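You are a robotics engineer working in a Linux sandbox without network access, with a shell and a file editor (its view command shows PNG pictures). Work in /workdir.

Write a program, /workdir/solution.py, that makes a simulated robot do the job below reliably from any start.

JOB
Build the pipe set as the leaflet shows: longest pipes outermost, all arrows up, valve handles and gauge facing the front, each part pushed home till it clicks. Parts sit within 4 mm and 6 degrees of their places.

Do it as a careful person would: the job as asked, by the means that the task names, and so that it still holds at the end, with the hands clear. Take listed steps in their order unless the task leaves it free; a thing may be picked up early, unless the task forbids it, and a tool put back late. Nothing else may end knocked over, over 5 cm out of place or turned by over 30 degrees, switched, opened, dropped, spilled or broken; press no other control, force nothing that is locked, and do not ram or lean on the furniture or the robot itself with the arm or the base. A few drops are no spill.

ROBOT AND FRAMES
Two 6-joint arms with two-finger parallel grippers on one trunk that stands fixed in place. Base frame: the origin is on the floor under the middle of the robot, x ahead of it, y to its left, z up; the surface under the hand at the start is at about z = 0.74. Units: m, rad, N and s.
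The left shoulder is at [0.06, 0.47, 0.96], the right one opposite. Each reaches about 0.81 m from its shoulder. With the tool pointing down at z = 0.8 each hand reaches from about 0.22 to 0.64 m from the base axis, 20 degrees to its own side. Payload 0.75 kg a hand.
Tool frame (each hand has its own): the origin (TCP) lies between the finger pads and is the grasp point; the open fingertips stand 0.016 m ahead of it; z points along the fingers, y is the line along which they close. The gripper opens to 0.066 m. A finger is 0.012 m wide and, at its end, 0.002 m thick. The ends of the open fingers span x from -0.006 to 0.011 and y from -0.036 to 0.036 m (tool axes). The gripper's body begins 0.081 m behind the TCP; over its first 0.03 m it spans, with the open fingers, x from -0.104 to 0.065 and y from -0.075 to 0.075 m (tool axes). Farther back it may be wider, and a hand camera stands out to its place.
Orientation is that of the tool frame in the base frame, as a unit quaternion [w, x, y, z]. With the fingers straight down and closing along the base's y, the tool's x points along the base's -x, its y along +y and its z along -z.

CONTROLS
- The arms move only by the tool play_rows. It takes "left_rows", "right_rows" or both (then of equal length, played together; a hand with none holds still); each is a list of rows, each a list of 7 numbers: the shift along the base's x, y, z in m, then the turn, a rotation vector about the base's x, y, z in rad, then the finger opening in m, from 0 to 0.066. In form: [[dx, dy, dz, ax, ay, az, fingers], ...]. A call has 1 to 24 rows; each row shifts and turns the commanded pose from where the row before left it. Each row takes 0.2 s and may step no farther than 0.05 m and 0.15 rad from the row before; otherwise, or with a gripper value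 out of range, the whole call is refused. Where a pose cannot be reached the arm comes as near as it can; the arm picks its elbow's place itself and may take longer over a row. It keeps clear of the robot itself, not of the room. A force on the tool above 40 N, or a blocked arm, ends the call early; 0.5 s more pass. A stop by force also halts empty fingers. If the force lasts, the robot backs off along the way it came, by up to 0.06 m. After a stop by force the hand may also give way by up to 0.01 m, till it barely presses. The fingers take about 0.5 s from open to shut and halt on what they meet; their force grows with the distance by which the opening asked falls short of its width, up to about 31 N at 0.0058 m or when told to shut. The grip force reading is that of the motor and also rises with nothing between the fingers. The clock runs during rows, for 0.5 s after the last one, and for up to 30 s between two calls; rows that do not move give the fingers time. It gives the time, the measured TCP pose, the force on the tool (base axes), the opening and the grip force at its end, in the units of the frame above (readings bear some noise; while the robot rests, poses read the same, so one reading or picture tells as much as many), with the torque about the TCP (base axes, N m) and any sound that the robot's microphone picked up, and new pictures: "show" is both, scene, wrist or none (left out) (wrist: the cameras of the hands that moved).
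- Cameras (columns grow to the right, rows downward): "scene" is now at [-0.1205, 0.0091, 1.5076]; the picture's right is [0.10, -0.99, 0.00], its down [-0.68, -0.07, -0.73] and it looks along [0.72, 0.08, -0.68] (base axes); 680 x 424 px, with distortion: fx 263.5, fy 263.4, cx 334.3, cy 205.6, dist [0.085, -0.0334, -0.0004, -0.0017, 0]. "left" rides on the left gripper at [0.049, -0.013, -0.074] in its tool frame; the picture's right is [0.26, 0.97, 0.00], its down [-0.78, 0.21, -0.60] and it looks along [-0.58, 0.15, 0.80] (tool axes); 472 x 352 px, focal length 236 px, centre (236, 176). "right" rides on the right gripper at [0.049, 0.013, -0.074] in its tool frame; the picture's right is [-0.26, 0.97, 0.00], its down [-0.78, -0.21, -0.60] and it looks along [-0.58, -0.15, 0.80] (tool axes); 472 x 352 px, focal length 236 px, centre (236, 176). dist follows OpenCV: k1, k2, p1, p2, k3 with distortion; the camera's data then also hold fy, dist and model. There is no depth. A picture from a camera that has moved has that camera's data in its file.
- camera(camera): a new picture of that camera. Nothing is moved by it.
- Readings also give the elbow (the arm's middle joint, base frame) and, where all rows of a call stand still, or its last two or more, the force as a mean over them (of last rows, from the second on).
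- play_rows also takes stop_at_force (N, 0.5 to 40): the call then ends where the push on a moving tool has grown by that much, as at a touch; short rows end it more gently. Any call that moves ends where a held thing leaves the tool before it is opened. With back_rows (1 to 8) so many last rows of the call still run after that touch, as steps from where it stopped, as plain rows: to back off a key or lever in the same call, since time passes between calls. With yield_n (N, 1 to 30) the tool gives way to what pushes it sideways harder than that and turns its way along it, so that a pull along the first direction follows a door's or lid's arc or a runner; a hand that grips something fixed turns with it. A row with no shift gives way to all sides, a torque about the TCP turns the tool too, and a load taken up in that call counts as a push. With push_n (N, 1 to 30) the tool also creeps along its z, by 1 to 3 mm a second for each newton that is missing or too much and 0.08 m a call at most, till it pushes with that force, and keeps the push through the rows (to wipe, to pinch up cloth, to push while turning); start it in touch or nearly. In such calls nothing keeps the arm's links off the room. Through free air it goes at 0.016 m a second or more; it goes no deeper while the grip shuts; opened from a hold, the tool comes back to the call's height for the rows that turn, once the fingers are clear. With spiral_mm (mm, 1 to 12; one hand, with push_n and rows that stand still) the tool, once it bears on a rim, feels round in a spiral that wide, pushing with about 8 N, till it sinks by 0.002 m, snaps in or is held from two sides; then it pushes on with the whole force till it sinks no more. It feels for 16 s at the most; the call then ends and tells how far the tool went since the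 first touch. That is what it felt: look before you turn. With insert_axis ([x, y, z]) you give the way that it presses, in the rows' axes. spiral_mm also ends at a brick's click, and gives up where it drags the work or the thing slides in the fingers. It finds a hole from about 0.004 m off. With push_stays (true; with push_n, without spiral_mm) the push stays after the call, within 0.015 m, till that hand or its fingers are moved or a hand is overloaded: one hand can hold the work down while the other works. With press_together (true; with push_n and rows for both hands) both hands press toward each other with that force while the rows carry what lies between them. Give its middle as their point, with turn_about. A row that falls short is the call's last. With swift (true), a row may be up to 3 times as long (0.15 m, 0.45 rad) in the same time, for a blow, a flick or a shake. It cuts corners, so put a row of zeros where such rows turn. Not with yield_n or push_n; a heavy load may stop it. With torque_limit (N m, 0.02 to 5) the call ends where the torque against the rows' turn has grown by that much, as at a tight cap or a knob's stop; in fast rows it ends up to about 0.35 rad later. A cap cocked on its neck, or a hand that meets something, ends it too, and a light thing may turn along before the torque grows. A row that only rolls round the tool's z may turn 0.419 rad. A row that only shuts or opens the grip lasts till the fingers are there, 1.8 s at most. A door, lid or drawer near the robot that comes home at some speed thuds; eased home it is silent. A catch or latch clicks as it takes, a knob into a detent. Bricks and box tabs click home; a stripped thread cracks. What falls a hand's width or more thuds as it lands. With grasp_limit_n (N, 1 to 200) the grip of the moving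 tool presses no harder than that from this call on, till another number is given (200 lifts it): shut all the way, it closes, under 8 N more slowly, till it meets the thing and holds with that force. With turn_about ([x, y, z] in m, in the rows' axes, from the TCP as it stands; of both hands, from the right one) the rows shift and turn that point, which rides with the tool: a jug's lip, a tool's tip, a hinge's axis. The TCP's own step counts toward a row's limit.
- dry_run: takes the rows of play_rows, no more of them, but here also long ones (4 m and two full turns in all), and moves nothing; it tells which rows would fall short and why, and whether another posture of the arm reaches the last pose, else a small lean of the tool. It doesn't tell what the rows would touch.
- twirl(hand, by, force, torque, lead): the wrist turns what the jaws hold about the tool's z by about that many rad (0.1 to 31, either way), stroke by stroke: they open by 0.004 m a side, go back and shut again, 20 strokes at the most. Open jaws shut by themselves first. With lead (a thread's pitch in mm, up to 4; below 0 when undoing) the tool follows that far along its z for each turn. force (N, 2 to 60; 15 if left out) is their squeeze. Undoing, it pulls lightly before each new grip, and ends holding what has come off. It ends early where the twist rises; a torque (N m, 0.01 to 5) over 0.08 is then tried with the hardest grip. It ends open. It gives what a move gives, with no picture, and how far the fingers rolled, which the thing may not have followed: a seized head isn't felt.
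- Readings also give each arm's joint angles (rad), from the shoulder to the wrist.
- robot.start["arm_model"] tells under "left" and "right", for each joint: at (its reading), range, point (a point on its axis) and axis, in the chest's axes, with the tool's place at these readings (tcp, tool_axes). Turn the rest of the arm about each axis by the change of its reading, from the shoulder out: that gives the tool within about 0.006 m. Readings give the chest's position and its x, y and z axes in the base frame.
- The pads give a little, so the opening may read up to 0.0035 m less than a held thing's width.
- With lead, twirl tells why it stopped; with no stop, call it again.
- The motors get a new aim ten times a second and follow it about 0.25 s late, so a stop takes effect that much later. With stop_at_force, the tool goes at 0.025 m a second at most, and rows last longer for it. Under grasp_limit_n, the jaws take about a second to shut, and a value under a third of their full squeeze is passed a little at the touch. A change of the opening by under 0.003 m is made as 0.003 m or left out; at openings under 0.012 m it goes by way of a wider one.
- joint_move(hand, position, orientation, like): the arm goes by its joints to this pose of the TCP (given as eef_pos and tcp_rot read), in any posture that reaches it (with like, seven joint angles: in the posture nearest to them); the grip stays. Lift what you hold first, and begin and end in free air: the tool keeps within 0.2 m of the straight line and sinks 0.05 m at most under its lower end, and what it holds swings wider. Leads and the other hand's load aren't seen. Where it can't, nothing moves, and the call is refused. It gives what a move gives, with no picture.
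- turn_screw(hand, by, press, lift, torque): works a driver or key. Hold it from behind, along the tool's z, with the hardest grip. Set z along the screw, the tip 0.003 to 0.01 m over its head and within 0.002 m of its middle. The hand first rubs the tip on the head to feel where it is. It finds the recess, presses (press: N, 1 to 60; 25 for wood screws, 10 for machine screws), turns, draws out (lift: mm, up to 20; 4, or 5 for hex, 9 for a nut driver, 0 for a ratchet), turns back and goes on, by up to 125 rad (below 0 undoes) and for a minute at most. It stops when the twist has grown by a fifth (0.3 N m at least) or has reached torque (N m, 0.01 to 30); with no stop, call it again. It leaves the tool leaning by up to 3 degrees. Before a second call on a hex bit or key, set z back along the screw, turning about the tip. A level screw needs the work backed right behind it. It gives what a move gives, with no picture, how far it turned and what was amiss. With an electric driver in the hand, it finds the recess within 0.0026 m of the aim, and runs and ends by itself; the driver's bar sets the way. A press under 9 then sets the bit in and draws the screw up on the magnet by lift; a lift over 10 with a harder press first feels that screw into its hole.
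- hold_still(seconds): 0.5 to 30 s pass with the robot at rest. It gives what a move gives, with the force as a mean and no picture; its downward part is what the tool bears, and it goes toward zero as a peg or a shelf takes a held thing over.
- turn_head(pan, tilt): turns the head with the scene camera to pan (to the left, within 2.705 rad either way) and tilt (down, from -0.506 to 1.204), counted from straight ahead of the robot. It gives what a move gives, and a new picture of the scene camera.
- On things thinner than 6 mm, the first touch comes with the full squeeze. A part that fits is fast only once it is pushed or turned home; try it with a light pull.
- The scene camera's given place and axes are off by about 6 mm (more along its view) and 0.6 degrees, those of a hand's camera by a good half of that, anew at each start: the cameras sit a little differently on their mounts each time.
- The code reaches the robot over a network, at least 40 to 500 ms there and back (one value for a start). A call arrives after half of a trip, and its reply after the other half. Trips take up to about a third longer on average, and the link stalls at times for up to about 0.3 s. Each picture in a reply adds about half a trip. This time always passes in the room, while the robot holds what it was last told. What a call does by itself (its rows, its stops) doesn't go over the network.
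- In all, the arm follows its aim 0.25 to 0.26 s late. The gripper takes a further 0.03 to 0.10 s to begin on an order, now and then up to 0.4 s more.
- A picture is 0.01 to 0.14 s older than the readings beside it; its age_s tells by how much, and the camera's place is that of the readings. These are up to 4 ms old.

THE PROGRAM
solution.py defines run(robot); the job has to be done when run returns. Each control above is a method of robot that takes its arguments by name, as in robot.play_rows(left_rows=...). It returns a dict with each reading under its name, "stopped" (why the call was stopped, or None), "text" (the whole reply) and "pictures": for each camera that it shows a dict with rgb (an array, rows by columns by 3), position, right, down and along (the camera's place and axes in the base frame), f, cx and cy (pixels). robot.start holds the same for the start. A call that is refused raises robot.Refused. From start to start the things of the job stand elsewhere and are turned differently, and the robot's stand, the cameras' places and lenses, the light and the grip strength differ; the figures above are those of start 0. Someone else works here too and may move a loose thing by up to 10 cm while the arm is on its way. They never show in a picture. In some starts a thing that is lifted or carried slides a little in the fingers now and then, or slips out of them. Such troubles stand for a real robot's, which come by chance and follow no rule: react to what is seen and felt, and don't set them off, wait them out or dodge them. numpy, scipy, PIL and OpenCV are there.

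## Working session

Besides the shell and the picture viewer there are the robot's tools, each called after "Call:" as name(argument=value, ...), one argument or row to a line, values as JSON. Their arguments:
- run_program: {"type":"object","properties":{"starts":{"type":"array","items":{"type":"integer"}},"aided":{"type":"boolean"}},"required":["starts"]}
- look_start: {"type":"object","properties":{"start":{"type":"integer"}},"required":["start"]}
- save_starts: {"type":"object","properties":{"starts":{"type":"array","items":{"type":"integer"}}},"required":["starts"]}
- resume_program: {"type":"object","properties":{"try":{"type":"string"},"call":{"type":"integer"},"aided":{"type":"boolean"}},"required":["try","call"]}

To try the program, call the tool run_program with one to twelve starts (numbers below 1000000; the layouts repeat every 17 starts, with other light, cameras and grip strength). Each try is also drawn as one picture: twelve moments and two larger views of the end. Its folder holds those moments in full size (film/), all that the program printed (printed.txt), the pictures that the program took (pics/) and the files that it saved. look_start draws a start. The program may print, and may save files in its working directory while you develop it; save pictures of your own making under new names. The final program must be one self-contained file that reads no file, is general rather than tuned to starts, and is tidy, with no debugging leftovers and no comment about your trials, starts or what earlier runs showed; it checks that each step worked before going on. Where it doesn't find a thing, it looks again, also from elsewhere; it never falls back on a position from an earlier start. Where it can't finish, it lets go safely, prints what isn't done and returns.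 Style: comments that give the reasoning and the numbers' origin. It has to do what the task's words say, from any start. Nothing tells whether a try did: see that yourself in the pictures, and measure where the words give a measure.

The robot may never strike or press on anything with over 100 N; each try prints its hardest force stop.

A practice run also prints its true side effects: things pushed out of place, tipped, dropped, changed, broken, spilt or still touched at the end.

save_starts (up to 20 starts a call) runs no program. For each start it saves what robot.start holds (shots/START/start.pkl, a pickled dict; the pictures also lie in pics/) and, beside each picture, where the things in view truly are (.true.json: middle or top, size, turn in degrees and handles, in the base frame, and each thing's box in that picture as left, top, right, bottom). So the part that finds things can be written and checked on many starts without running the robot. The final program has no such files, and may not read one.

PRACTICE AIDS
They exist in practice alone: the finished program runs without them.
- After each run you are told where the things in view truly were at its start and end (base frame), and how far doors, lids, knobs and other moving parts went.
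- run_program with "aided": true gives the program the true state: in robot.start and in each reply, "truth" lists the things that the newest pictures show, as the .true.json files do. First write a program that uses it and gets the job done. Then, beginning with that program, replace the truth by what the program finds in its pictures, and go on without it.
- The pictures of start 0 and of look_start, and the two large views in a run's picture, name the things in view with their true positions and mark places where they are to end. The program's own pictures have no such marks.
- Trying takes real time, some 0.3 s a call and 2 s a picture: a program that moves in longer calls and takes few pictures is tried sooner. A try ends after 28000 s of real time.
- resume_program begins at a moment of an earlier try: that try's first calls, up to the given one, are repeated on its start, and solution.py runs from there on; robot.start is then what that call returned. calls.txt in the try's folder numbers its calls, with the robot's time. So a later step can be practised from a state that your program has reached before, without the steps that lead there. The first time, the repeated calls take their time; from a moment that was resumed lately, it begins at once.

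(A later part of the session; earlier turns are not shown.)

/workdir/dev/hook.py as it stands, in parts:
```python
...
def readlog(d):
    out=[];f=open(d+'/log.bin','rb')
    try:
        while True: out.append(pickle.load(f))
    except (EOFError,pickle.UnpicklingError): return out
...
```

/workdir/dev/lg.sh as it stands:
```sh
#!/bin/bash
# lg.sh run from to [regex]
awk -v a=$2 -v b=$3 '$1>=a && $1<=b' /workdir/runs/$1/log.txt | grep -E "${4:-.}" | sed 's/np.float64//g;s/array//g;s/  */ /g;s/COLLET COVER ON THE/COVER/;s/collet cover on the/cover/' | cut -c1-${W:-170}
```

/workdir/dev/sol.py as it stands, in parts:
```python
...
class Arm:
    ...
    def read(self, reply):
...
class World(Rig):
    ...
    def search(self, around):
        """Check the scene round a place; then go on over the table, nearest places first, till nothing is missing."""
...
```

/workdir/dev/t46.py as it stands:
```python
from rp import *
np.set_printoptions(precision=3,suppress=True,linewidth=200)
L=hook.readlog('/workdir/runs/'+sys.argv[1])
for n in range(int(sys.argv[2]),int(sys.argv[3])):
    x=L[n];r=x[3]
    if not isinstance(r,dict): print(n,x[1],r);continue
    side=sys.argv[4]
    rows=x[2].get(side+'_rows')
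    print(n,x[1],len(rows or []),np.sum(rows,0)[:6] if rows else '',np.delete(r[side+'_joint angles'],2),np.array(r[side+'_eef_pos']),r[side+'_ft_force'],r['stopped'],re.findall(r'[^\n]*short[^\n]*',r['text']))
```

Call:
run_program(
  starts=[81,80,79,77,65,66,67,68,69,71,72,75],
  aided=true,
)

```text
start 81: the program ran to its end; ended at 2039 s after 749 calls; force stops 0; side effects: none; picture: runs/024_start81/film.png
truly, at the start (base frame, m): riser board middle [0.618, -0.071, 0.777], turned -159.0 degrees; red taped copper pipe middle [0.422, 0.274, 0.792], turned -77.0 degrees; blue taped copper pipe middle [0.443, 0.177, 0.786], turned -77.0 degrees; long copper pipe middle [0.473, 0.337, 0.804], turned -77.0 degrees; long plastic pipe middle [0.484, 0.288, 0.804], turned -77.0 degrees; red collet cover middle [0.308, 0.305, 0.747], turned -105.0 degrees; red collet cover middle [0.309, -0.116, 0.747], turned -39.0 degrees; blue collet cover middle [0.595, 0.121, 0.747], turned -114.0 degrees; blue collet cover middle [0.444, 0.087, 0.747], turned 79.0 degrees; red service valve middle [0.521, -0.303, 0.79], turned -105.0 degrees; blue service valve middle [0.485, -0.434, 0.79], turned -105.0 degrees; check valve middle [0.507, -0.37, 0.793], turned -105.0 degrees; push-on gauge middle [0.568, -0.467, 0.803], turned -105.0 degrees; red taped plastic pipe middle [0.495, 0.239, 0.786], turned -77.0 degrees; blue taped plastic pipe middle [0.411, 0.323, 0.792], turned -77.0 degrees; grey blanking plug middle [0.281, 0.002, 0.749], turned -178.0 degrees
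truly, at the end (base frame, m): riser board middle [0.437, -0.161, 0.777], turned -146.0 degrees; red taped copper pipe middle [0.477, -0.14, 0.835], turned 123.0 degrees; blue taped copper pipe middle [0.402, -0.19, 0.829], turned 174.0 degrees; long copper pipe middle [0.552, -0.09, 0.847], turned -6.0 degrees; long plastic pipe middle [0.328, -0.241, 0.847], turned -36.0 degrees; red collet cover middle [0.477, -0.14, 0.817], turned 132.0 degrees; red collet cover middle [0.552, -0.09, 0.817], turned 109.0 degrees; blue collet cover middle [0.402, -0.19, 0.817], turned 123.0 degrees; blue collet cover middle [0.328, -0.241, 0.817], turned -35.0 degrees; red service valve middle [0.474, -0.136, 0.893], turned -146.0 degrees; blue service valve middle [0.4, -0.186, 0.881], turned -147.0 degrees; check valve middle [0.552, -0.09, 0.92], turned 29.0 degrees; push-on gauge middle [0.328, -0.241, 0.93], turned -145.0 degrees; red taped plastic pipe middle [0.477, -0.14, 0.945], turned 179.0 degrees; blue taped plastic pipe middle [0.402, -0.19, 0.939], turned -41.0 degrees; grey blanking plug middle [0.552, -0.09, 0.958], turned 89.0 degrees
Looking again: the red taped copper pipe caught on the rim.
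Looking again: the collet cover on the red taped copper pipe caught on the rim.
16 of 16 parts have clicked home.
END calls 749 sim 2039 cpu 414 real 2942 MB 208

start 80: the program ran to its end; ended at 1449 s after 601 calls; force stops 0; side effects: none; picture: runs/024_start80/film.png
truly, at the start (base frame, m): riser board middle [0.508, 0.031, 0.777], turned -91.0 degrees; red taped copper pipe middle [0.45, 0.413, 0.792], turned -70.0 degrees; blue taped copper pipe middle [0.484, 0.319, 0.786], turned -70.0 degrees; long copper pipe middle [0.494, 0.482, 0.804], turned -70.0 degrees; long plastic pipe middle [0.511, 0.435, 0.804], turned -70.0 degrees; red collet cover middle [0.3, 0.351, 0.747], turned 111.0 degrees; red collet cover middle [0.419, 0.074, 0.747], turned 51.0 degrees; blue collet cover middle [0.397, 0.176, 0.747], turned 47.0 degrees; blue collet cover middle [0.346, 0.023, 0.747], turned -34.0 degrees; red service valve middle [0.338, -0.237, 0.759], turned 102.0 degrees; blue service valve middle [0.315, -0.411, 0.79], turned -102.0 degrees; check valve middle [0.333, -0.346, 0.793], turned -102.0 degrees; push-on gauge middle [0.399, -0.439, 0.803], turned -102.0 degrees; red taped plastic pipe middle [0.527, 0.388, 0.786], turned -70.0 degrees; blue taped plastic pipe middle [0.434, 0.461, 0.792], turned -70.0 degrees; grey blanking plug middle [0.28, 0.196, 0.749], turned -144.0 degrees
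truly, at the end (base frame, m): riser board middle [0.51, 0.031, 0.777], turned -90.0 degrees; red taped copper pipe middle [0.515, 0.076, 0.835], turned 116.0 degrees; blue taped copper pipe middle [0.515, -0.014, 0.829], turned 165.0 degrees; long copper pipe middle [0.515, 0.166, 0.847], turned -53.0 degrees; long plastic pipe middle [0.514, -0.104, 0.847], turned -14.0 degrees; red collet cover middle [0.515, 0.076, 0.817], turned -135.0 degrees; red collet cover middle [0.515, 0.166, 0.817], turned -54.0 degrees; blue collet cover middle [0.515, -0.014, 0.817], turned 17.0 degrees; blue collet cover middle [0.514, -0.104, 0.817], turned 46.0 degrees; red service valve middle [0.51, 0.076, 0.893], turned -90.0 degrees; blue service valve middle [0.51, -0.014, 0.881], turned -89.0 degrees; check valve middle [0.515, 0.166, 0.92], turned 72.0 degrees; push-on gauge middle [0.514, -0.104, 0.93], turned -87.0 degrees; red taped plastic pipe middle [0.515, 0.076, 0.945], turned 165.0 degrees; blue taped plastic pipe middle [0.515, -0.014, 0.939], turned -153.0 degrees; grey blanking plug middle [0.515, 0.166, 0.958], turned 164.0 degrees
16 of 16 parts have clicked home.
END calls 601 sim 1449 cpu 168 real 2368 MB 285

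start 79: the program ran to its end; ended at 2265 s after 776 calls; force stops 0; side effects: set check on the floor; picture: runs/024_start79/film.png
truly, at the start (base frame, m): riser board middle [0.503, 0.028, 0.777], turned -88.0 degrees; red taped copper pipe middle [0.346, 0.405, 0.792], turned -123.0 degrees; blue taped copper pipe middle [0.291, 0.322, 0.786], turned -123.0 degrees; long copper pipe middle [0.427, 0.412, 0.804], turned -123.0 degrees; long plastic pipe middle [0.399, 0.37, 0.804], turned -123.0 degrees; red collet cover middle [0.356, -0.068, 0.747], turned 9.0 degrees; red collet cover middle [0.268, -0.133, 0.747], turned 57.0 degrees; blue collet cover middle [0.575, 0.279, 0.747], turned 67.0 degrees; blue collet cover middle [0.366, 0.161, 0.747], turned -95.0 degrees; red service valve middle [0.407, -0.287, 0.79], turned -120.0 degrees; blue service valve middle [0.306, -0.404, 0.76], turned 166.0 degrees; check valve middle [0.368, -0.326, 0.765], turned -114.0 degrees; push-on gauge middle [0.382, -0.429, 0.767], turned 170.0 degrees; red taped plastic pipe middle [0.372, 0.328, 0.786], turned -123.0 degrees; blue taped plastic pipe middle [0.373, 0.447, 0.792], turned -123.0 degrees; grey blanking plug middle [0.302, 0.091, 0.749], turned -150.0 degrees
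truly, at the end (base frame, m): riser board middle [0.504, 0.026, 0.777], turned -88.0 degrees; red taped copper pipe middle [0.508, 0.071, 0.835], turned 165.0 degrees; blue taped copper pipe middle [0.511, -0.019, 0.829], turned 124.0 degrees; long copper pipe middle [0.505, 0.161, 0.847], turned -126.0 degrees; long plastic pipe middle [0.514, -0.109, 0.847], turned 136.0 degrees; red collet cover middle [0.505, 0.161, 0.817], turned 55.0 degrees; red collet cover middle [0.508, 0.071, 0.817], turned -54.0 degrees; blue collet cover middle [0.511, -0.019, 0.817], turned 132.0 degrees; blue collet cover middle [0.514, -0.109, 0.817], turned -153.0 degrees; red service valve middle [0.503, 0.071, 0.893], turned -89.0 degrees; blue service valve middle [0.506, -0.019, 0.881], turned -89.0 degrees; push-on gauge middle [0.383, -0.429, 0.767], turned 170.0 degrees; red taped plastic pipe middle [0.371, 0.329, 0.786], turned -123.0 degrees; blue taped plastic pipe middle [0.373, 0.447, 0.792], turned -123.0 degrees; grey blanking plug middle [0.302, 0.091, 0.749], turned -150.0 degrees; test link middle [0.407, -0.124, 0.755], turned -90.0 degrees
Looking again: the part has slipped out.
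Looking again: the check valve is nowhere to be seen.
Looking again: the check valve is nowhere to be seen.
Looking again: the check valve is nowhere to be seen.
Looking again: the check valve is nowhere to be seen.
Looking again: the check valve is nowhere to be seen.
Looking again: the check valve is nowhere to be seen.
Stopped: the check valve is nowhere to be seen.
Not done: the check valve is not fitted.
Not done: the gauge is not fitted.
Not done: the red taped plastic pipe is not fitted.
Not done: the blue taped plastic pipe is not fitted.
Not done: the blanking plug is not fitted.
Not done: the test link is not fitted.
10 of 16 parts have clicked home.
END calls 776 sim 2265 cpu 468 real 3045 MB 306

start 77: the program ran to its end; ended at 1566 s after 662 calls; force stops 1, the hardest at 47 N; side effects: none; picture: runs/024_start77/film.png
truly, at the start (base frame, m): riser board middle [0.548, -0.051, 0.777], turned 4.0 degrees; red taped copper pipe middle [0.436, 0.422, 0.792], turned -71.0 degrees; blue taped copper pipe middle [0.47, 0.328, 0.786], turned -71.0 degrees; long copper pipe middle [0.48, 0.491, 0.804], turned -71.0 degrees; long plastic pipe middle [0.497, 0.443, 0.804], turned -71.0 degrees; red collet cover middle [0.45, 0.102, 0.747], turned 56.0 degrees; red collet cover middle [0.524, -0.174, 0.747], turned -37.0 degrees; blue collet cover middle [0.329, 0.375, 0.747], turned -145.0 degrees; blue collet cover middle [0.541, 0.076, 0.747], turned 173.0 degrees; red service valve middle [0.322, -0.181, 0.754], turned 46.0 degrees; blue service valve middle [0.289, -0.38, 0.79], turned -100.0 degrees; check valve middle [0.306, -0.314, 0.793], turned -100.0 degrees; push-on gauge middle [0.351, -0.4, 0.767], turned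 -40.0 degrees; red taped plastic pipe middle [0.513, 0.396, 0.786], turned -71.0 degrees; blue taped plastic pipe middle [0.42, 0.469, 0.792], turned -71.0 degrees; grey blanking plug middle [0.34, 0.291, 0.749], turned 106.0 degrees
truly, at the end (base frame, m): riser board middle [0.455, -0.054, 0.777], turned -3.0 degrees; red taped copper pipe middle [0.41, -0.047, 0.835], turned 123.0 degrees; blue taped copper pipe middle [0.5, -0.051, 0.829], turned 158.0 degrees; long copper pipe middle [0.32, -0.043, 0.847], turned 24.0 degrees; long plastic pipe middle [0.59, -0.055, 0.847], turned 179.0 degrees; red collet cover middle [0.32, -0.043, 0.817], turned -71.0 degrees; red collet cover middle [0.41, -0.047, 0.817], turned 79.0 degrees; blue collet cover middle [0.5, -0.051, 0.817], turned 73.0 degrees; blue collet cover middle [0.59, -0.055, 0.817], turned -55.0 degrees; red service valve middle [0.41, -0.052, 0.893], turned -1.0 degrees; blue service valve middle [0.499, -0.056, 0.881], turned -3.0 degrees; check valve middle [0.32, -0.043, 0.92], turned -80.0 degrees; push-on gauge middle [0.59, -0.055, 0.93], turned -3.0 degrees; red taped plastic pipe middle [0.41, -0.047, 0.945], turned -65.0 degrees; blue taped plastic pipe middle [0.5, -0.051, 0.939], turned 141.0 degrees; grey blanking plug middle [0.32, -0.043, 0.958], turned 41.0 degrees
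Looking again: the collet cover on the long copper pipe is not where it was.
Looking again: stopped in row 7 (right hand): the force on the tool passed its limit at 47 N (the readings are from after the stop); the commanded pose is now the measured one.
Looking again: the right arm cannot reach along that line.
16 of 16 parts have clicked home.
END calls 662 sim 1566 cpu 228 real 2539 MB 212

start 65: the program ran to its end; ended at 1469 s after 614 calls; force stops 0; side effects: none; picture: runs/024_start65/film.png
truly, at the start (base frame, m): riser board middle [0.469, -0.03, 0.777], turned -91.0 degrees; red taped copper pipe middle [0.369, 0.343, 0.792], turned -52.0 degrees; blue taped copper pipe middle [0.431, 0.264, 0.786], turned -52.0 degrees; long copper pipe middle [0.388, 0.422, 0.804], turned -52.0 degrees; long plastic pipe middle [0.419, 0.383, 0.804], turned -52.0 degrees; red collet cover middle [0.339, 0.072, 0.747], turned 59.0 degrees; red collet cover middle [0.35, -0.111, 0.747], turned -50.0 degrees; blue collet cover middle [0.353, -0.252, 0.747], turned 132.0 degrees; blue collet cover middle [0.598, -0.173, 0.747], turned -55.0 degrees; red service valve middle [0.307, -0.354, 0.79], turned -75.0 degrees; blue service valve middle [0.374, -0.516, 0.762], turned -35.0 degrees; check valve middle [0.329, -0.418, 0.793], turned -75.0 degrees; push-on gauge middle [0.43, -0.472, 0.803], turned -75.0 degrees; red taped plastic pipe middle [0.45, 0.343, 0.786], turned -52.0 degrees; blue taped plastic pipe middle [0.338, 0.382, 0.792], turned -52.0 degrees; grey blanking plug middle [0.258, 0.385, 0.749], turned 47.0 degrees
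truly, at the end (base frame, m): riser board middle [0.47, -0.029, 0.777], turned -90.0 degrees; red taped copper pipe middle [0.475, 0.016, 0.835], turned 154.0 degrees; blue taped copper pipe middle [0.474, -0.074, 0.829], turned -152.0 degrees; long copper pipe middle [0.475, 0.106, 0.847], turned -55.0 degrees; long plastic pipe middle [0.474, -0.164, 0.847], turned 9.0 degrees; red collet cover middle [0.475, 0.106, 0.817], turned -32.0 degrees; red collet cover middle [0.475, 0.016, 0.817], turned -33.0 degrees; blue collet cover middle [0.474, -0.074, 0.817], turned -171.0 degrees; blue collet cover middle [0.474, -0.164, 0.817], turned -36.0 degrees; red service valve middle [0.47, 0.016, 0.893], turned -89.0 degrees; blue service valve middle [0.47, -0.074, 0.881], turned -91.0 degrees; check valve middle [0.475, 0.106, 0.92], turned 45.0 degrees; push-on gauge middle [0.474, -0.164, 0.93], turned -90.0 degrees; red taped plastic pipe middle [0.475, 0.016, 0.945], turned -20.0 degrees; blue taped plastic pipe middle [0.474, -0.074, 0.939], turned -15.0 degrees; grey blanking plug middle [0.475, 0.106, 0.958], turned 124.0 degrees
16 of 16 parts have clicked home.
END calls 614 sim 1469 cpu 185 real 2418 MB 212

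start 66: the program ran to its end; ended at 1560 s after 644 calls; force stops 0; side effects: none; picture: runs/024_start66/film.png
truly, at the start (base frame, m): riser board middle [0.445, 0.005, 0.777], turned -89.0 degrees; red taped copper pipe middle [0.456, 0.411, 0.792], turned -106.0 degrees; blue taped copper pipe middle [0.428, 0.315, 0.786], turned -106.0 degrees; long copper pipe middle [0.531, 0.442, 0.804], turned -106.0 degrees; long plastic pipe middle [0.517, 0.393, 0.804], turned -106.0 degrees; red collet cover middle [0.354, 0.277, 0.747], turned 161.0 degrees; red collet cover middle [0.29, -0.119, 0.747], turned -161.0 degrees; blue collet cover middle [0.554, 0.085, 0.747], turned 11.0 degrees; blue collet cover middle [0.597, -0.111, 0.747], turned -122.0 degrees; red service valve middle [0.432, -0.254, 0.79], turned -106.0 degrees; blue service valve middle [0.393, -0.385, 0.79], turned -106.0 degrees; check valve middle [0.395, -0.319, 0.767], turned -62.0 degrees; push-on gauge middle [0.475, -0.419, 0.803], turned -106.0 degrees; red taped plastic pipe middle [0.503, 0.345, 0.786], turned -106.0 degrees; blue taped plastic pipe middle [0.469, 0.459, 0.792], turned -106.0 degrees; grey blanking plug middle [0.498, 0.238, 0.749], turned -108.0 degrees
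truly, at the end (base frame, m): riser board middle [0.445, 0.006, 0.777], turned -90.0 degrees; red taped copper pipe middle [0.45, 0.051, 0.835], turned 98.0 degrees; blue taped copper pipe middle [0.45, -0.039, 0.829], turned 165.0 degrees; long copper pipe middle [0.45, 0.141, 0.847], turned -113.0 degrees; long plastic pipe middle [0.45, -0.129, 0.847], turned 126.0 degrees; red collet cover middle [0.45, 0.141, 0.817], turned 125.0 degrees; red collet cover middle [0.45, 0.051, 0.817], turned -63.0 degrees; blue collet cover middle [0.45, -0.039, 0.817], turned -175.0 degrees; blue collet cover middle [0.45, -0.129, 0.817], turned -103.0 degrees; red service valve middle [0.446, 0.051, 0.893], turned -89.0 degrees; blue service valve middle [0.445, -0.039, 0.881], turned -91.0 degrees; check valve middle [0.45, 0.141, 0.92], turned -140.0 degrees; push-on gauge middle [0.45, -0.129, 0.93], turned -88.0 degrees; red taped plastic pipe middle [0.45, 0.051, 0.945], turned -19.0 degrees; blue taped plastic pipe middle [0.45, -0.039, 0.939], turned 116.0 degrees; grey blanking plug middle [0.45, 0.141, 0.958], turned 97.0 degrees
Looking again: the long plastic pipe caught on the rim.
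Looking again: the collet cover on the blue taped copper pipe caught on the rim.
16 of 16 parts have clicked home.
END calls 644 sim 1560 cpu 183 real 2494 MB 202

start 67: the program ran to its end; ended at 1856 s after 725 calls; force stops 0; side effects: none; picture: runs/024_start67/film.png
truly, at the start (base frame, m): riser board middle [0.571, 0.005, 0.777], turned 97.0 degrees; red taped copper pipe middle [0.48, 0.42, 0.792], turned -100.0 degrees; blue taped copper pipe middle [0.464, 0.321, 0.786], turned -100.0 degrees; long copper pipe middle [0.552, 0.458, 0.804], turned -100.0 degrees; long plastic pipe middle [0.543, 0.409, 0.804], turned -100.0 degrees; red collet cover middle [0.343, 0.193, 0.747], turned 37.0 degrees; red collet cover middle [0.347, -0.204, 0.747], turned -134.0 degrees; blue collet cover middle [0.368, 0.415, 0.747], turned -4.0 degrees; blue collet cover middle [0.448, 0.055, 0.747], turned 103.0 degrees; red service valve middle [0.463, -0.283, 0.79], turned -83.0 degrees; blue service valve middle [0.477, -0.461, 0.761], turned -55.0 degrees; check valve middle [0.49, -0.387, 0.767], turned 58.0 degrees; push-on gauge middle [0.569, -0.417, 0.803], turned -83.0 degrees; red taped plastic pipe middle [0.535, 0.36, 0.786], turned -100.0 degrees; blue taped plastic pipe middle [0.489, 0.469, 0.792], turned -100.0 degrees; grey blanking plug middle [0.459, 0.58, 0.749], turned -163.0 degrees
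truly, at the end (base frame, m): riser board middle [0.573, 0.009, 0.777], turned 97.0 degrees; red taped copper pipe middle [0.574, -0.036, 0.835], turned 153.0 degrees; blue taped copper pipe middle [0.563, 0.053, 0.829], turned 177.0 degrees; long copper pipe middle [0.585, -0.125, 0.847], turned 76.0 degrees; long plastic pipe middle [0.551, 0.142, 0.847], turned 115.0 degrees; red collet cover middle [0.574, -0.036, 0.817], turned -54.0 degrees; red collet cover middle [0.585, -0.125, 0.817], turned -31.0 degrees; blue collet cover middle [0.563, 0.053, 0.817], turned -92.0 degrees; blue collet cover middle [0.551, 0.142, 0.817], turned 116.0 degrees; red service valve middle [0.578, -0.036, 0.893], turned 97.0 degrees; blue service valve middle [0.567, 0.054, 0.881], turned 95.0 degrees; check valve middle [0.585, -0.125, 0.92], turned -172.0 degrees; push-on gauge middle [0.551, 0.142, 0.93], turned 98.0 degrees; red taped plastic pipe middle [0.574, -0.036, 0.945], turned -168.0 degrees; blue taped plastic pipe middle [0.563, 0.053, 0.939], turned 139.0 degrees; grey blanking plug middle [0.585, -0.125, 0.958], turned 138.0 degrees
Looking again: the collet cover on the red taped copper pipe is not where it was.
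Looking again: the collet cover on the red taped copper pipe caught on the rim.
Looking again: the gauge caught on the rim.
Looking again: the gauge caught on the rim.
Looking again: the gauge is not where it was.
16 of 16 parts have clicked home.
END calls 725 sim 1856 cpu 183 real 2764 MB 228

start 68: the program ran to its end; ended at 1607 s after 672 calls; force stops 0; side effects: none; picture: runs/024_start68/film.png
truly, at the start (base frame, m): riser board middle [0.509, 0.032, 0.777], turned -94.0 degrees; red taped copper pipe middle [0.473, 0.438, 0.792], turned -109.0 degrees; blue taped copper pipe middle [0.441, 0.343, 0.786], turned -109.0 degrees; long copper pipe middle [0.55, 0.465, 0.804], turned -109.0 degrees; long plastic pipe middle [0.534, 0.417, 0.804], turned -109.0 degrees; red collet cover middle [0.368, 0.263, 0.747], turned 143.0 degrees; red collet cover middle [0.368, -0.039, 0.747], turned -54.0 degrees; blue collet cover middle [0.347, 0.456, 0.747], turned 124.0 degrees; blue collet cover middle [0.317, -0.276, 0.747], turned 38.0 degrees; red service valve middle [0.51, -0.297, 0.79], turned -82.0 degrees; blue service valve middle [0.53, -0.432, 0.79], turned -82.0 degrees; check valve middle [0.523, -0.385, 0.767], turned 76.0 degrees; push-on gauge middle [0.619, -0.429, 0.803], turned -82.0 degrees; red taped plastic pipe middle [0.518, 0.37, 0.786], turned -109.0 degrees; blue taped plastic pipe middle [0.489, 0.485, 0.792], turned -109.0 degrees; grey blanking plug middle [0.379, 0.029, 0.749], turned 173.0 degrees
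truly, at the end (base frame, m): riser board middle [0.507, 0.034, 0.777], turned -95.0 degrees; red taped copper pipe middle [0.516, 0.078, 0.835], turned 98.0 degrees; blue taped copper pipe middle [0.508, -0.011, 0.829], turned 116.0 degrees; long copper pipe middle [0.524, 0.168, 0.847], turned 0.0 degrees; long plastic pipe middle [0.5, -0.101, 0.847], turned 142.0 degrees; red collet cover middle [0.524, 0.168, 0.817], turned 106.0 degrees; red collet cover middle [0.516, 0.078, 0.817], turned 42.0 degrees; blue collet cover middle [0.508, -0.011, 0.817], turned 154.0 degrees; blue collet cover middle [0.5, -0.101, 0.817], turned 73.0 degrees; red service valve middle [0.512, 0.079, 0.893], turned -95.0 degrees; blue service valve middle [0.503, -0.011, 0.881], turned -95.0 degrees; check valve middle [0.524, 0.168, 0.92], turned -34.0 degrees; push-on gauge middle [0.5, -0.101, 0.93], turned -94.0 degrees; red taped plastic pipe middle [0.516, 0.078, 0.945], turned 116.0 degrees; blue taped plastic pipe middle [0.508, -0.011, 0.939], turned 177.0 degrees; grey blanking plug middle [0.524, 0.168, 0.958], turned -179.0 degrees
Looking again: the collet cover on the blue taped copper pipe caught on the rim.
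Looking again: the collet cover on the blue taped copper pipe caught on the rim.
16 of 16 parts have clicked home.
END calls 672 sim 1606 cpu 173 real 2561 MB 207

start 69: the program ran to its end; ended at 1535 s after 621 calls; force stops 0; side effects: none; picture: runs/024_start69/film.png
truly, at the start (base frame, m): riser board middle [0.397, 0.035, 0.777], turned -91.0 degrees; red taped copper pipe middle [0.23, 0.384, 0.792], turned -88.0 degrees; blue taped copper pipe middle [0.233, 0.284, 0.786], turned -88.0 degrees; long copper pipe middle [0.293, 0.436, 0.804], turned -88.0 degrees; long plastic pipe middle [0.294, 0.386, 0.804], turned -88.0 degrees; red collet cover middle [0.293, 0.15, 0.747], turned -35.0 degrees; red collet cover middle [0.523, -0.175, 0.747], turned 43.0 degrees; blue collet cover middle [0.385, 0.367, 0.747], turned 31.0 degrees; blue collet cover middle [0.278, 0.001, 0.747], turned 64.0 degrees; red service valve middle [0.274, -0.243, 0.759], turned 66.0 degrees; blue service valve middle [0.216, -0.456, 0.759], turned -145.0 degrees; check valve middle [0.257, -0.352, 0.793], turned -96.0 degrees; push-on gauge middle [0.332, -0.439, 0.803], turned -96.0 degrees; red taped plastic pipe middle [0.296, 0.336, 0.786], turned -88.0 degrees; blue taped plastic pipe middle [0.229, 0.434, 0.792], turned -88.0 degrees; grey blanking plug middle [0.366, 0.292, 0.749], turned 76.0 degrees
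truly, at the end (base frame, m): riser board middle [0.397, 0.036, 0.777], turned -91.0 degrees; red taped copper pipe middle [0.403, 0.081, 0.835], turned 89.0 degrees; blue taped copper pipe middle [0.401, -0.009, 0.829], turned 55.0 degrees; long copper pipe middle [0.404, 0.171, 0.847], turned 48.0 degrees; long plastic pipe middle [0.4, -0.099, 0.847], turned -59.0 degrees; red collet cover middle [0.404, 0.171, 0.817], turned 137.0 degrees; red collet cover middle [0.403, 0.081, 0.817], turned -22.0 degrees; blue collet cover middle [0.401, -0.009, 0.817], turned 128.0 degrees; blue collet cover middle [0.4, -0.099, 0.817], turned -60.0 degrees; red service valve middle [0.398, 0.081, 0.893], turned -91.0 degrees; blue service valve middle [0.397, -0.009, 0.881], turned -91.0 degrees; check valve middle [0.404, 0.171, 0.92], turned 158.0 degrees; push-on gauge middle [0.4, -0.099, 0.93], turned -89.0 degrees; red taped plastic pipe middle [0.403, 0.081, 0.945], turned 123.0 degrees; blue taped plastic pipe middle [0.401, -0.009, 0.939], turned -22.0 degrees; grey blanking plug middle [0.404, 0.171, 0.958], turned 91.0 degrees
Looking again: the collet cover on the long copper pipe is not where it was.
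16 of 16 parts have clicked home.
END calls 621 sim 1534 cpu 194 real 2487 MB 262

start 71: the program ran to its end; ended at 1563 s after 622 calls; force stops 0; side effects: none; picture: runs/024_start71/film.png
truly, at the start (base frame, m): riser board middle [0.495, 0.02, 0.777], turned -90.0 degrees; red taped copper pipe middle [0.404, 0.411, 0.792], turned -61.0 degrees; blue taped copper pipe middle [0.452, 0.323, 0.786], turned -61.0 degrees; long copper pipe middle [0.436, 0.486, 0.804], turned -61.0 degrees; long plastic pipe middle [0.46, 0.442, 0.804], turned -61.0 degrees; red collet cover middle [0.368, 0.069, 0.747], turned -46.0 degrees; red collet cover middle [0.322, -0.154, 0.747], turned -156.0 degrees; blue collet cover middle [0.617, 0.068, 0.747], turned 164.0 degrees; blue collet cover middle [0.365, 0.127, 0.747], turned 34.0 degrees; red service valve middle [0.401, -0.171, 0.754], turned 86.0 degrees; blue service valve middle [0.364, -0.455, 0.759], turned -113.0 degrees; check valve middle [0.365, -0.337, 0.793], turned -79.0 degrees; push-on gauge middle [0.462, -0.398, 0.803], turned -79.0 degrees; red taped plastic pipe middle [0.484, 0.398, 0.786], turned -61.0 degrees; blue taped plastic pipe middle [0.379, 0.455, 0.792], turned -61.0 degrees; grey blanking plug middle [0.413, 0.191, 0.749], turned -68.0 degrees
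truly, at the end (base frame, m): riser board middle [0.497, 0.02, 0.777], turned -90.0 degrees; red taped copper pipe middle [0.502, 0.065, 0.835], turned 127.0 degrees; blue taped copper pipe middle [0.501, -0.025, 0.829], turned 170.0 degrees; long copper pipe middle [0.502, 0.155, 0.847], turned -13.0 degrees; long plastic pipe middle [0.501, -0.115, 0.847], turned 15.0 degrees; red collet cover middle [0.502, 0.155, 0.817], turned 85.0 degrees; red collet cover middle [0.502, 0.065, 0.817], turned 146.0 degrees; blue collet cover middle [0.501, -0.115, 0.817], turned 19.0 degrees; blue collet cover middle [0.501, -0.025, 0.817], turned 4.0 degrees; red service valve middle [0.497, 0.065, 0.893], turned -90.0 degrees; blue service valve middle [0.497, -0.025, 0.881], turned -90.0 degrees; check valve middle [0.502, 0.155, 0.92], turned 29.0 degrees; push-on gauge middle [0.501, -0.115, 0.93], turned -88.0 degrees; red taped plastic pipe middle [0.502, 0.065, 0.945], turned 149.0 degrees; blue taped plastic pipe middle [0.501, -0.025, 0.939], turned 168.0 degrees; grey blanking plug middle [0.502, 0.155, 0.958], turned 80.0 degrees
16 of 16 parts have clicked home.
END calls 622 sim 1563 cpu 183 real 2413 MB 195

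start 72: the program ran to its end; ended at 1730 s after 597 calls; force stops 0; side effects: none; picture: runs/024_start72/film.png
truly, at the start (base frame, m): riser board middle [0.555, 0.0, 0.777], turned 93.0 degrees; red taped copper pipe middle [0.348, 0.237, 0.792], turned -70.0 degrees; blue taped copper pipe middle [0.383, 0.143, 0.786], turned -70.0 degrees; long copper pipe middle [0.391, 0.306, 0.804], turned -70.0 degrees; long plastic pipe middle [0.408, 0.259, 0.804], turned -70.0 degrees; red collet cover middle [0.334, 0.025, 0.747], turned -102.0 degrees; red collet cover middle [0.297, -0.311, 0.747], turned -11.0 degrees; blue collet cover middle [0.366, -0.073, 0.747], turned -20.0 degrees; blue collet cover middle [0.29, -0.055, 0.747], turned 91.0 degrees; red service valve middle [0.403, -0.224, 0.754], turned 84.0 degrees; blue service valve middle [0.389, -0.413, 0.79], turned -91.0 degrees; check valve middle [0.377, -0.358, 0.765], turned 83.0 degrees; push-on gauge middle [0.478, -0.425, 0.803], turned -91.0 degrees; red taped plastic pipe middle [0.426, 0.212, 0.786], turned -70.0 degrees; blue taped plastic pipe middle [0.331, 0.284, 0.792], turned -70.0 degrees; grey blanking plug middle [0.459, 0.451, 0.749], turned 19.0 degrees
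truly, at the end (base frame, m): riser board middle [0.554, 0.002, 0.777], turned 93.0 degrees; red taped copper pipe middle [0.552, -0.044, 0.835], turned -143.0 degrees; blue taped copper pipe middle [0.547, 0.046, 0.829], turned -120.0 degrees; long copper pipe middle [0.556, -0.134, 0.847], turned -95.0 degrees; long plastic pipe middle [0.543, 0.136, 0.847], turned -30.0 degrees; red collet cover middle [0.556, -0.134, 0.817], turned -120.0 degrees; red collet cover middle [0.552, -0.044, 0.817], turned 44.0 degrees; blue collet cover middle [0.543, 0.136, 0.817], turned 0.0 degrees; blue collet cover middle [0.547, 0.046, 0.817], turned -151.0 degrees; red service valve middle [0.556, -0.043, 0.893], turned 93.0 degrees; blue service valve middle [0.552, 0.046, 0.881], turned 92.0 degrees; check valve middle [0.556, -0.134, 0.92], turned -96.0 degrees; push-on gauge middle [0.543, 0.136, 0.93], turned 94.0 degrees; red taped plastic pipe middle [0.552, -0.044, 0.945], turned -121.0 degrees; blue taped plastic pipe middle [0.547, 0.046, 0.939], turned 14.0 degrees; grey blanking plug middle [0.556, -0.134, 0.958], turned 147.0 degrees
16 of 16 parts have clicked home.
END calls 597 sim 1730 cpu 187 real 2587 MB 327

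start 75: the program ran to its end; ended at 1837 s after 671 calls; force stops 0; side effects: none; picture: runs/024_start75/film.png
truly, at the start (base frame, m): riser board middle [0.532, 0.012, 0.777], turned -88.0 degrees; red taped copper pipe middle [0.448, 0.389, 0.792], turned -88.0 degrees; blue taped copper pipe middle [0.451, 0.289, 0.786], turned -88.0 degrees; long copper pipe middle [0.511, 0.44, 0.804], turned -88.0 degrees; long plastic pipe middle [0.512, 0.39, 0.804], turned -88.0 degrees; red collet cover middle [0.289, 0.29, 0.747], turned -168.0 degrees; red collet cover middle [0.421, -0.084, 0.747], turned 13.0 degrees; blue collet cover middle [0.418, 0.081, 0.747], turned -64.0 degrees; blue collet cover middle [0.339, -0.038, 0.747], turned 50.0 degrees; red service valve middle [0.395, -0.139, 0.754], turned 79.0 degrees; blue service valve middle [0.43, -0.419, 0.79], turned -110.0 degrees; check valve middle [0.457, -0.356, 0.793], turned -110.0 degrees; push-on gauge middle [0.51, -0.458, 0.803], turned -110.0 degrees; red taped plastic pipe middle [0.513, 0.34, 0.786], turned -88.0 degrees; blue taped plastic pipe middle [0.447, 0.439, 0.792], turned -88.0 degrees; grey blanking plug middle [0.57, 0.413, 0.749], turned -84.0 degrees
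truly, at the end (base frame, m): riser board middle [0.531, 0.013, 0.777], turned -88.0 degrees; red taped copper pipe middle [0.534, 0.058, 0.835], turned 138.0 degrees; blue taped copper pipe middle [0.537, -0.032, 0.829], turned -152.0 degrees; long copper pipe middle [0.531, 0.148, 0.847], turned 12.0 degrees; long plastic pipe middle [0.541, -0.122, 0.847], turned -98.0 degrees; red collet cover middle [0.534, 0.058, 0.817], turned 146.0 degrees; red collet cover middle [0.531, 0.148, 0.817], turned 20.0 degrees; blue collet cover middle [0.537, -0.032, 0.817], turned 10.0 degrees; blue collet cover middle [0.541, -0.122, 0.817], turned -105.0 degrees; red service valve middle [0.53, 0.058, 0.893], turned -88.0 degrees; blue service valve middle [0.533, -0.032, 0.881], turned -88.0 degrees; check valve middle [0.531, 0.148, 0.92], turned -13.0 degrees; push-on gauge middle [0.541, -0.122, 0.93], turned -85.0 degrees; red taped plastic pipe middle [0.534, 0.058, 0.945], turned 145.0 degrees; blue taped plastic pipe middle [0.537, -0.032, 0.939], turned -20.0 degrees; grey blanking plug middle [0.531, 0.148, 0.958], turned 61.0 degrees
Looking again: the collet cover on the long copper pipe is not where it was.
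Looking again: the left arm cannot reach along that line.
Looking again: the left arm cannot reach along that line.
16 of 16 parts have clicked home.
END calls 671 sim 1837 cpu 201 real 2781 MB 204
```

```bash
cd /workdir/dev; n=$(grep "slipped out" ../runs/024_start79/log.txt | head -1 | awk '{print $1}'); echo $n; W=170 ./lg.sh 024_start79 $((n-22)) $((n+12)) | grep -v support | cut -c1-170; python3 t46.py 024_start79 $((n-3)) $((n+1)) right | cut -c1-220;  python3 - <<E
import hook
L=hook.readlog('/workdir/runs/024_start79')
for k in range($n-3,$n+2): print(k,L[k][3]['text'][:330].replace('\n',' | '), L[k][3].get('heard'))
E
```

```text
357
 335 785s push 19 [-0. 0.1 0.3 0.2 -0.1 -0.1] [-4.5 5.2 21.9]
 336 786s heard snap
 336 786s push 21 [ 0.3 -0.2 -1.1 0.1 -0.1 -0.1] [-4.6 5.8 24.6]
 340 791s measure (([ 0.1, -0.2, 0.6, 0.2, 0.1, 0.5]), 0.7) (([-0.2, 0.1, -0.2, 0. , 0.1, 0. ]), 0.32) (([ 0.3, -0.3, -0.4, -0.2, -0.1, -0. ]), 0.75)
 340 791s check [-0. -0. 0.6 0.2 0.1 0.5]
 346 809s way round check valve [8.5 3.7] 
 346 809s inspect 2 [ 1. -0. -0.7] [ 0. -0.1 -0.2]
 346 809s CHECK VALVE pick right 3.81 pitch 5 at [-0.5 7. 68. ] q [ 0.7 0.4 2.2 -0.4 0.8 1. ]
 349 822s refit [ 0.5 -0. -0.5] [-0. 0.1 0.1] [102. 101. 95. 98. 97. 98. 100.] [184. 237.]
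 353 828s at [ 0.2 0.5 -0.1 0. -0. 0. ] [ 4.4 3. -5.2]
 354 829s width 27.8 29.4 28.4
 356 832s refit [-0.3 0. -0.2] [ 0. -0.4 -0.7] [112. 17. 110. 34. 35. 109. 107.] [205. 265.]
 356 832s CHECK VALVE seat right 2.39 pitch -90 at [ 4.2 -5.6 68.3] q [ 1.1 1.1 0.8 -2.2 0.6 -0.9]
 357 836s TROUBLE the part has slipped out
 358 837s heard thud
 359 838s resync right [ 0.1 0.2 -0.1 0.1 -0.2 0. ]
 366 854s search 0 3 [('check valve', None)]
 366 854s found []
354 play_rows 2 [0. 0. 0. 0. 0. 0.] [ 0.672  0.396  2.168 -0.449  0.723  0.979] [ 0.344 -0.318  0.772] [5.2, 3.2, 0.2] None []
355 play_rows 6 [ 0.003  0.002  0.037  0.006 -0.012 -0.001] [ 0.672  0.298  2.161 -0.403  0.815  0.911] [ 0.344 -0.318  0.806] [-0.6, -1.0, -7.6] None []
356 play_rows 1 [0. 0. 0. 0. 0. 0.] [ 0.672  0.298  2.161 -0.403  0.815  0.911] [ 0.344 -0.317  0.806] [-1.0, -0.6, -5.4] None []
357 play_rows 23 [ 0.141  0.276  0.176 -0.565 -0.616  1.378] [ 0.822  0.202  1.777 -0.295  1.306  0.873] [ 0.352 -0.238  0.933] [2.6, 2.6, -0.4] stopped in row 7 (right hand): the held thing left the tool; the commanded 
354 time_s: 829.4 | left_eef_pos: [0.324, 0.3653, 1.0441] | left_tcp_rot: [0.115, 0.199, 0.971, -0.063] | left_ft_force: [2.8, -1.9, 0.5] | left_mean force: [1.93, -0.91, 0.03] | left_torque: [0.03, -0.03, 0.09] | left_gripper_width: 0.0424 | left_gripper_force: 0.0 | left_joint angles: [0.307, -0.407, 0.0, 2.051, 0.105, 1.255, -0.117] | left_elbow:  None
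355 time_s: 831.2 | left_eef_pos: [0.3239, 0.3653, 1.0441] | left_tcp_rot: [0.115, 0.199, 0.971, -0.063] | left_ft_force: [1.5, -0.7, -0.8] | left_torque: [-0.03, 0.0, 0.06] | left_gripper_width: 0.0424 | left_gripper_force: 0.0 | left_joint angles: [0.307, -0.407, 0.0, 2.051, 0.105, 1.255, -0.117] | left_elbow: [-0.0009, 0.489, 1.2591] | right_eef_p None
356 time_s: 832.0 | left_eef_pos: [0.3239, 0.3653, 1.0441] | left_tcp_rot: [0.115, 0.199, 0.971, -0.063] | left_ft_force: [2.1, -0.4, 0.4] | left_mean force: [1.71, -0.94, 0.16] | left_torque: [0.01, -0.01, 0.04] | left_gripper_width: 0.0424 | left_gripper_force: 0.0 | left_joint angles: [0.307, -0.407, 0.0, 2.051, 0.105, 1.255, -0.117] | left_elbow: None
357 time_s: 835.9 | left_eef_pos: [0.3241, 0.3652, 1.0442] | left_tcp_rot: [0.116, 0.199, 0.971, -0.063] | left_ft_force: [1.6, -0.1, 1.9] | left_torque: [0.02, 0.12, -0.05] | left_gripper_width: 0.0424 | left_gripper_force: 0.1 | left_joint angles: [0.307, -0.407, 0.0, 2.053, 0.105, 1.253, -0.117] | left_elbow: [-0.0009, 0.489, 1.2591] | right_eef_p None
358 time_s: 837.1 | left_eef_pos: [0.3241, 0.3652, 1.0441] | left_tcp_rot: [0.116, 0.199, 0.971, -0.063] | left_ft_force: [0.9, 0.9, 1.0] | left_mean force: [0.91, 0.15, 1.29] | left_torque: [0.02, 0.12, -0.01] | left_gripper_width: 0.0424 | left_gripper_force: 0.1 | left_joint angles: [0.307, -0.407, 0.0, 2.053, 0.105, 1.253, -0.117] | left_elbow: [ thud
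```

```bash
cd /workdir/dev; cat > t50.py <<'E'
import hook,glob,re,numpy as np
np.set_printoptions(precision=2,suppress=True,linewidth=200)
n=0
for f in sorted(glob.glob('/workdir/runs/0[12]*_start*/log.txt')):
    ls=open(f).read().split('\n');n+=1;d=f[:-8]
    for i,l in enumerate(ls):
        if 'slipped out' in l:
            forced=any('FORCED' in x for x in ls[max(0,i-4):i])
            k=int(l.split()[0]);act=[x for x in ls[:i] if re.search(r'[A-Z]{4} +(ASIDE )?(pick|seat|set_down|take_over)',x)][-1]
            found=[x for x in ls[i:i+25] if 'found [(' in x][:1]
            r=hook.readlog(d)[k][3];side='left' if r['left_gripper_width']<.005 else 'right'
            print(d[-11:],'F'*forced,k,re.sub(r' +',' ',act[11:])[:48].replace('COLLET COVER ON THE','COV'),np.array(r[side+'_eef_pos']),(re.findall(r'row \d+',r['text'])or[''])[0],re.findall(r'\[ *[-\d. ,]+\]',found[0])[:2] if found else None)
print(n)
E
python3 t50.py; ls ../runs/024_start79/film | head -20
```

```text
020_start37  402 RED SERVICE VALVE take_over left 4.84 pitch -50  [ 0.39 -0.06  0.9 ] row 6 ['[417.6, -42.3, 751.6]']
020_start39 F 137 LONG PLASTIC PIPE take_over right 5.37 pitch -78 [0.47 0.08 0.99]  ['[380.2, -62.9, 750.3]']
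020_start39 F 362 BLUE SERVICE VALVE seat right 1.71 pitch 45 at [ [ 0.49 -0.36  1.02]  ['[ 478.6, -329.6,  769.5]']
020_start49 F 73 BLUE TAPED COPPER PIPE seat left 1.85 pitch 33 a [0.5  0.06 0.99]  ['[474.1,  33.7, 762.8]']
020_start49 F 229 COV BLUE TAPED COPPER PIPE seat  [0.51 0.07 1.03]  ['[695.5,  76.6, 746.1]']
023_start60  394 BLUE SERVICE VALVE pick right 1.19 pitch 30 at [ [ 0.29 -0.38  0.85] row 5 ['[ 289.4, -380.1,  791.4]']
023_start62  349 BLUE SERVICE VALVE pick right 6.16 pitch 27 at [ [ 0.31 -0.43  0.81] row 6 ['[ 294.4, -419.5,  760.8]']
024_start79  357 CHECK VALVE seat right 2.39 pitch -90 at [ 4.2 - [ 0.35 -0.24  0.93] row 7 None
44
00_0s.png
01_51s.png
02_130s.png
03_221s.png
04_353s.png
05_550s.png
06_761s.png
07_1001s.png
08_1243s.png
09_1541s.png
10_1907s.png
11_2265s.png
```

```bash
cd /workdir/dev; cat tr.py; python3 tr.py 024_start77 'force|cannot' 12 3 | grep -v support | cut -c1-160
```

```text
"""tr.py run name from to: truth of a thing call by call"""
import hook,sys,re
L=hook.readlog('/workdir/runs/'+sys.argv[1]);last={}
for x in L:
  if int(sys.argv[3])<=x[0]<=int(sys.argv[4]):
    for t in x[3].get('truth') or []:
        if re.search(sys.argv[2],t['name']):
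            s=(t['centre'],t['yaw'],t['tilt'])
            if s!=last.get(t['name']): print(x[0],t['name'][:12],*s,x[3].get('heard') or '')
            last[t['name']]=s
```

```bash
cd /workdir/dev; cat > ctx.sh <<'E'
#!/bin/bash
# ctx.sh run regex before after
grep -v "support\|refit\|way round\|search 0\|found \[\]" /workdir/runs/$1/log.txt | grep -E -B$3 -A${4:-0} "$2" | sed 's/np.float64//g;s/array//g;s/  */ /g;s/COLLET COVER ON THE/COVER/;s/collet cover on the/cover/' | grep -v "${X:-measure}" | cut -c1-${W:-150}
E
chmod +x ctx.sh; ./ctx.sh 024_start77 'force on|cannot' 8 2; echo; ./ctx.sh 024_start75 'cannot' 5 1
```

```text
 435 1047s down 0 [ 0.3 0.1 0.7 0.2 -0.1 0.1] [-1.5 -1.5 3.7]
 436 1048s push 13 [ 0.3 -0.2 0.3 0.1 -0.1 0.1] [ 0.9 -0.3 18.8]
 437 1049s heard snap
 437 1049s push 17 [ 0.1 0.1 -0.6 -0. -0.3 0.2] [ 1.8 1. 23.4]
 441 1054s check [-0.1 -0.2 0.1 0. -0.2 0. ]
 448 1076s inspect 2 [-0.2 -0.2 0.1] [-22.6 -26.4 -0.7]
 448 1076s GAUGE pick right 8.68 pitch 3 at [ 7. -1. 84.] q [-0.2 0.8 1.8 0.4 1.5 -1.3]
 452 1088s TROUBLE the right arm cannot reach along that line
 453 1089s resync right [ 0.1 -0.3 0.1 -0.2 -1.6 1.7]
 465 1123s inspect 2 [ 0.2 -0.2 -0.8] [-2.9 -3.2 -0.5]

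 502 1362s width 12.6 15.0 33.6
 504 1365s BLUE TAPED PLASTIC PIPE seat left 1.82 pitch 48 at [ 0.7 -0.5 70.4] q [-0.9 0.8 0.8 0.4 0.8 -0.6]
 506 1374s watch 0.87
 508 1379s miss [-1.5 1. 41.2 3.4 -2.7 -0.5]
 508 1379s TROUBLE the left arm cannot reach along that line
 517 1410s BLUE TAPED PLASTIC PIPE seat left 3.09 pitch 43 at [ 5.5 4. 70.1] q [-0.8 0.9 0.7 0.1 0.8 -0.1]
 519 1422s watch 0.87
 521 1427s miss [-0.1 4.7 46.2 1.7 -1.1 0.2]
 521 1427s TROUBLE the left arm cannot reach along that line
 531 1460s BLUE TAPED PLASTIC PIPE set_down left 0.75 pitch 41 at [ 9. 4.5 67.9] q [-1. 0.5 1.9 0.9 0.9 -2.1]
```

```bash
cd /workdir/dev; grep -n "TROUBLE" ../runs/024_start77/log.txt | cut -c1-140; ./ctx.sh 024_start77 'stopped in' 7 2; python3 t46.py 024_start77 448 454 right | cut -c1-200; python3 t46.py 024_start75 505 509 left | cut -c1-200;  python3 t46.py 024_start75 518 522 left | cut -c1-200
```

```text
203: 236  588s TROUBLE the collet cover on the long copper pipe is not where it was
391: 452 1088s TROUBLE stopped in row 7 (right hand): the force on the tool passed its limit at 47 N (the readings are from after the stop);
392: 452 1088s TROUBLE the right arm cannot reach along that line
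 436 1048s push 13 [ 0.3 -0.2 0.3 0.1 -0.1 0.1] [ 0.9 -0.3 18.8]
 437 1049s heard snap
 437 1049s push 17 [ 0.1 0.1 -0.6 -0. -0.3 0.2] [ 1.8 1. 23.4]
 441 1054s check [-0.1 -0.2 0.1 0. -0.2 0. ]
 448 1076s inspect 2 [-0.2 -0.2 0.1] [-22.6 -26.4 -0.7]
 448 1076s GAUGE pick right 8.68 pitch 3 at [ 7. -1. 84.] q [-0.2 0.8 1.8 0.4 1.5 -1.3]
 452 1088s TROUBLE the right arm cannot reach along that line
 453 1089s resync right [ 0.1 -0.3 0.1 -0.2 -1.6 1.7]
448 play_rows 1 [0. 0. 0. 0. 0. 0.] [ 0.445  0.08   2.416 -0.237  0.625  0.993] [ 0.316 -0.378  0.817] [6.9, 2.9, -3.3] None []
449 play_rows 14 [ 0.012 -0.02   0.049  0.561  0.609  0.633] [ 0.077  0.297  1.993  0.274  1.405 -0.41 ] [ 0.325 -0.396  0.867] [-8.4, -0.7, 0.9] None []
450 play_rows 14 [ 0.041 -0.06  -0.072  0.68  -0.034  0.294] [-0.213  0.749  1.696  0.412  1.597 -1.306] [ 0.367 -0.454  0.796] [-7.2, 1.3, 3.5] None []
451 play_rows 1 [0. 0. 0. 0. 0. 0.] [-0.213  0.749  1.695  0.412  1.597 -1.306] [ 0.367 -0.454  0.796] [-6.7, 2.5, 4.9] None []
452 play_rows 10 [-0.006  0.01  -0.04   0.49   0.556  0.038] [-0.244  0.998  1.459  0.499  1.967 -1.314] [ 0.372 -0.457  0.797] [6.0, -0.6, 1.4] stopped in row 7 (right hand): the force on the tool pa
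453 joint_move 0  [-0.244  0.998  1.459  0.499  1.969 -1.316] [ 0.372 -0.457  0.798] [-1.2, -0.2, -0.2] None []
505 play_rows 16 [ 0.12  -0.31   0.211 -0.118 -0.26  -0.716] [ 0.813  0.6    0.951 -0.894  1.075  1.494] [0.582 0.117 1.071] [-10.8, 11.1, -3.8] None []
506 play_rows 15 [-0.051 -0.164 -0.063  0.461 -0.02  -0.815] [ 0.937  0.84   0.653 -0.487  0.888  0.499] [ 0.532 -0.05   1.012] [-0.1, -0.4, 3.7] None []
507 play_rows 0  [ 0.937  0.841  0.654 -0.487  0.888  0.497] [ 0.532 -0.05   1.011] [-1.4, 0.6, 2.4] None []
508 play_rows 1 [0. 0. 0. 0. 0. 0.] [ 0.937  0.841  0.654 -0.487  0.888  0.497] [ 0.532 -0.05   1.011] [-1.1, 0.2, 2.2] None []
518 play_rows 0  [ 0.386 -0.398  2.077 -0.093  1.192 -0.08 ] [0.336 0.376 1.036] [1.2, -1.0, 0.3] None []
519 play_rows 24 [ 0.207 -0.426 -0.015 -0.282 -0.424 -0.376] [ 0.869  0.942  0.414 -0.183  1.028  0.066] [ 0.541 -0.05   1.01 ] [-12.2, 13.4, -3.4] None []
520 play_rows 0  [ 0.867  0.944  0.412 -0.183  1.028  0.066] [ 0.541 -0.05   1.01 ] [-10.4, 11.0, -1.7] None []
521 play_rows 1 [0. 0. 0. 0. 0. 0.] [ 0.867  0.944  0.41  -0.183  1.028  0.066] [ 0.541 -0.05   1.01 ] [-10.3, 10.4, -1.5] None []
```

```bash
cd /workdir/dev; python3 tr.py 024_start77 gauge 0 470; W=220 ./lg.sh 024_start77 441 472 | grep -v "^4.. .*measure" | cut -c1-220; python3 rp.py 024_start77 441 448,451 3 1.0
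```

```text
0 push-on gaug [0.351, -0.4, 0.767] -40.0 90 
421 push-on gaug [0.35, -0.4, 0.767] -40.0 90 
 441 1054s measure (([-0.2, -0.2, 0.1, 0. , -0.2, 0. ]), 0.73) (([-0.1, 0.1, 0.1, 0. , -0.3, -0. ]), 0.62) (([-0.1, 0.6, -1.1, 0.2, 0.1, -0.1]), 0.77)
 441 1054s support board [ 830. 1079.] 0.77
 441 1054s check [-0.1 -0.2 0.1 0. -0.2 0. ]
 448 1076s support gauge [151. 257.] 0.59
 448 1076s way round gauge [5. 2.3] 
 448 1076s inspect 2 [-0.2 -0.2 0.1] [-22.6 -26.4 -0.7]
 448 1076s GAUGE pick right 8.68 pitch 3 at [ 7. -1. 84.] q [-0.2 0.8 1.8 0.4 1.5 -1.3]
 451 1086s refit [-0.3 1.3 -1.6] [27.9 31.9 1.5] [ 0. 3. -13. -2. -18. -1. -4. -5. 9. 23. 37. -3. -1. -15. -6. -7. -5.] [128. 203.]
 451 1086s support gauge [128. 203.] 0.63
 452 1088s TROUBLE stopped in row 7 (right hand): the force on the tool passed its limit at 47 N (the readings are from after the stop); the commanded pose is now the measured one
 452 1088s TROUBLE the right arm cannot reach along that line
 453 1089s resync right [ 0.1 -0.3 0.1 -0.2 -1.6 1.7]
 460 1109s search 0 3 []
 460 1109s found []
 465 1123s support gauge [226. 357.] 0.63
 465 1123s way round gauge [5. 1.5] 
 465 1123s inspect 2 [ 0.2 -0.2 -0.8] [-2.9 -3.2 -0.5]
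 465 1123s GAUGE pick right 11.86 pitch -28 at [ 0. 6.1 16.5] q [ 0.4 0.6 1.8 -0.2 1.2 -0.3]
 467 1134s refit [ 0.2 -0.1 1.8] [-2.8 1.8 0.3] [91. 70. 65. 82. 75. 86. 64. 38. 31. 38. 35. 27. 56. 33. 28. 37. 41.] [161. 200.]
 467 1134s support gauge [161. 200.] 0.8
 470 1140s at [-0.1 0.4 -1. 0.1 0.3 0.1] [2. 1.3 3. ]
 471 1141s width 28.6 29.4 33.1
```

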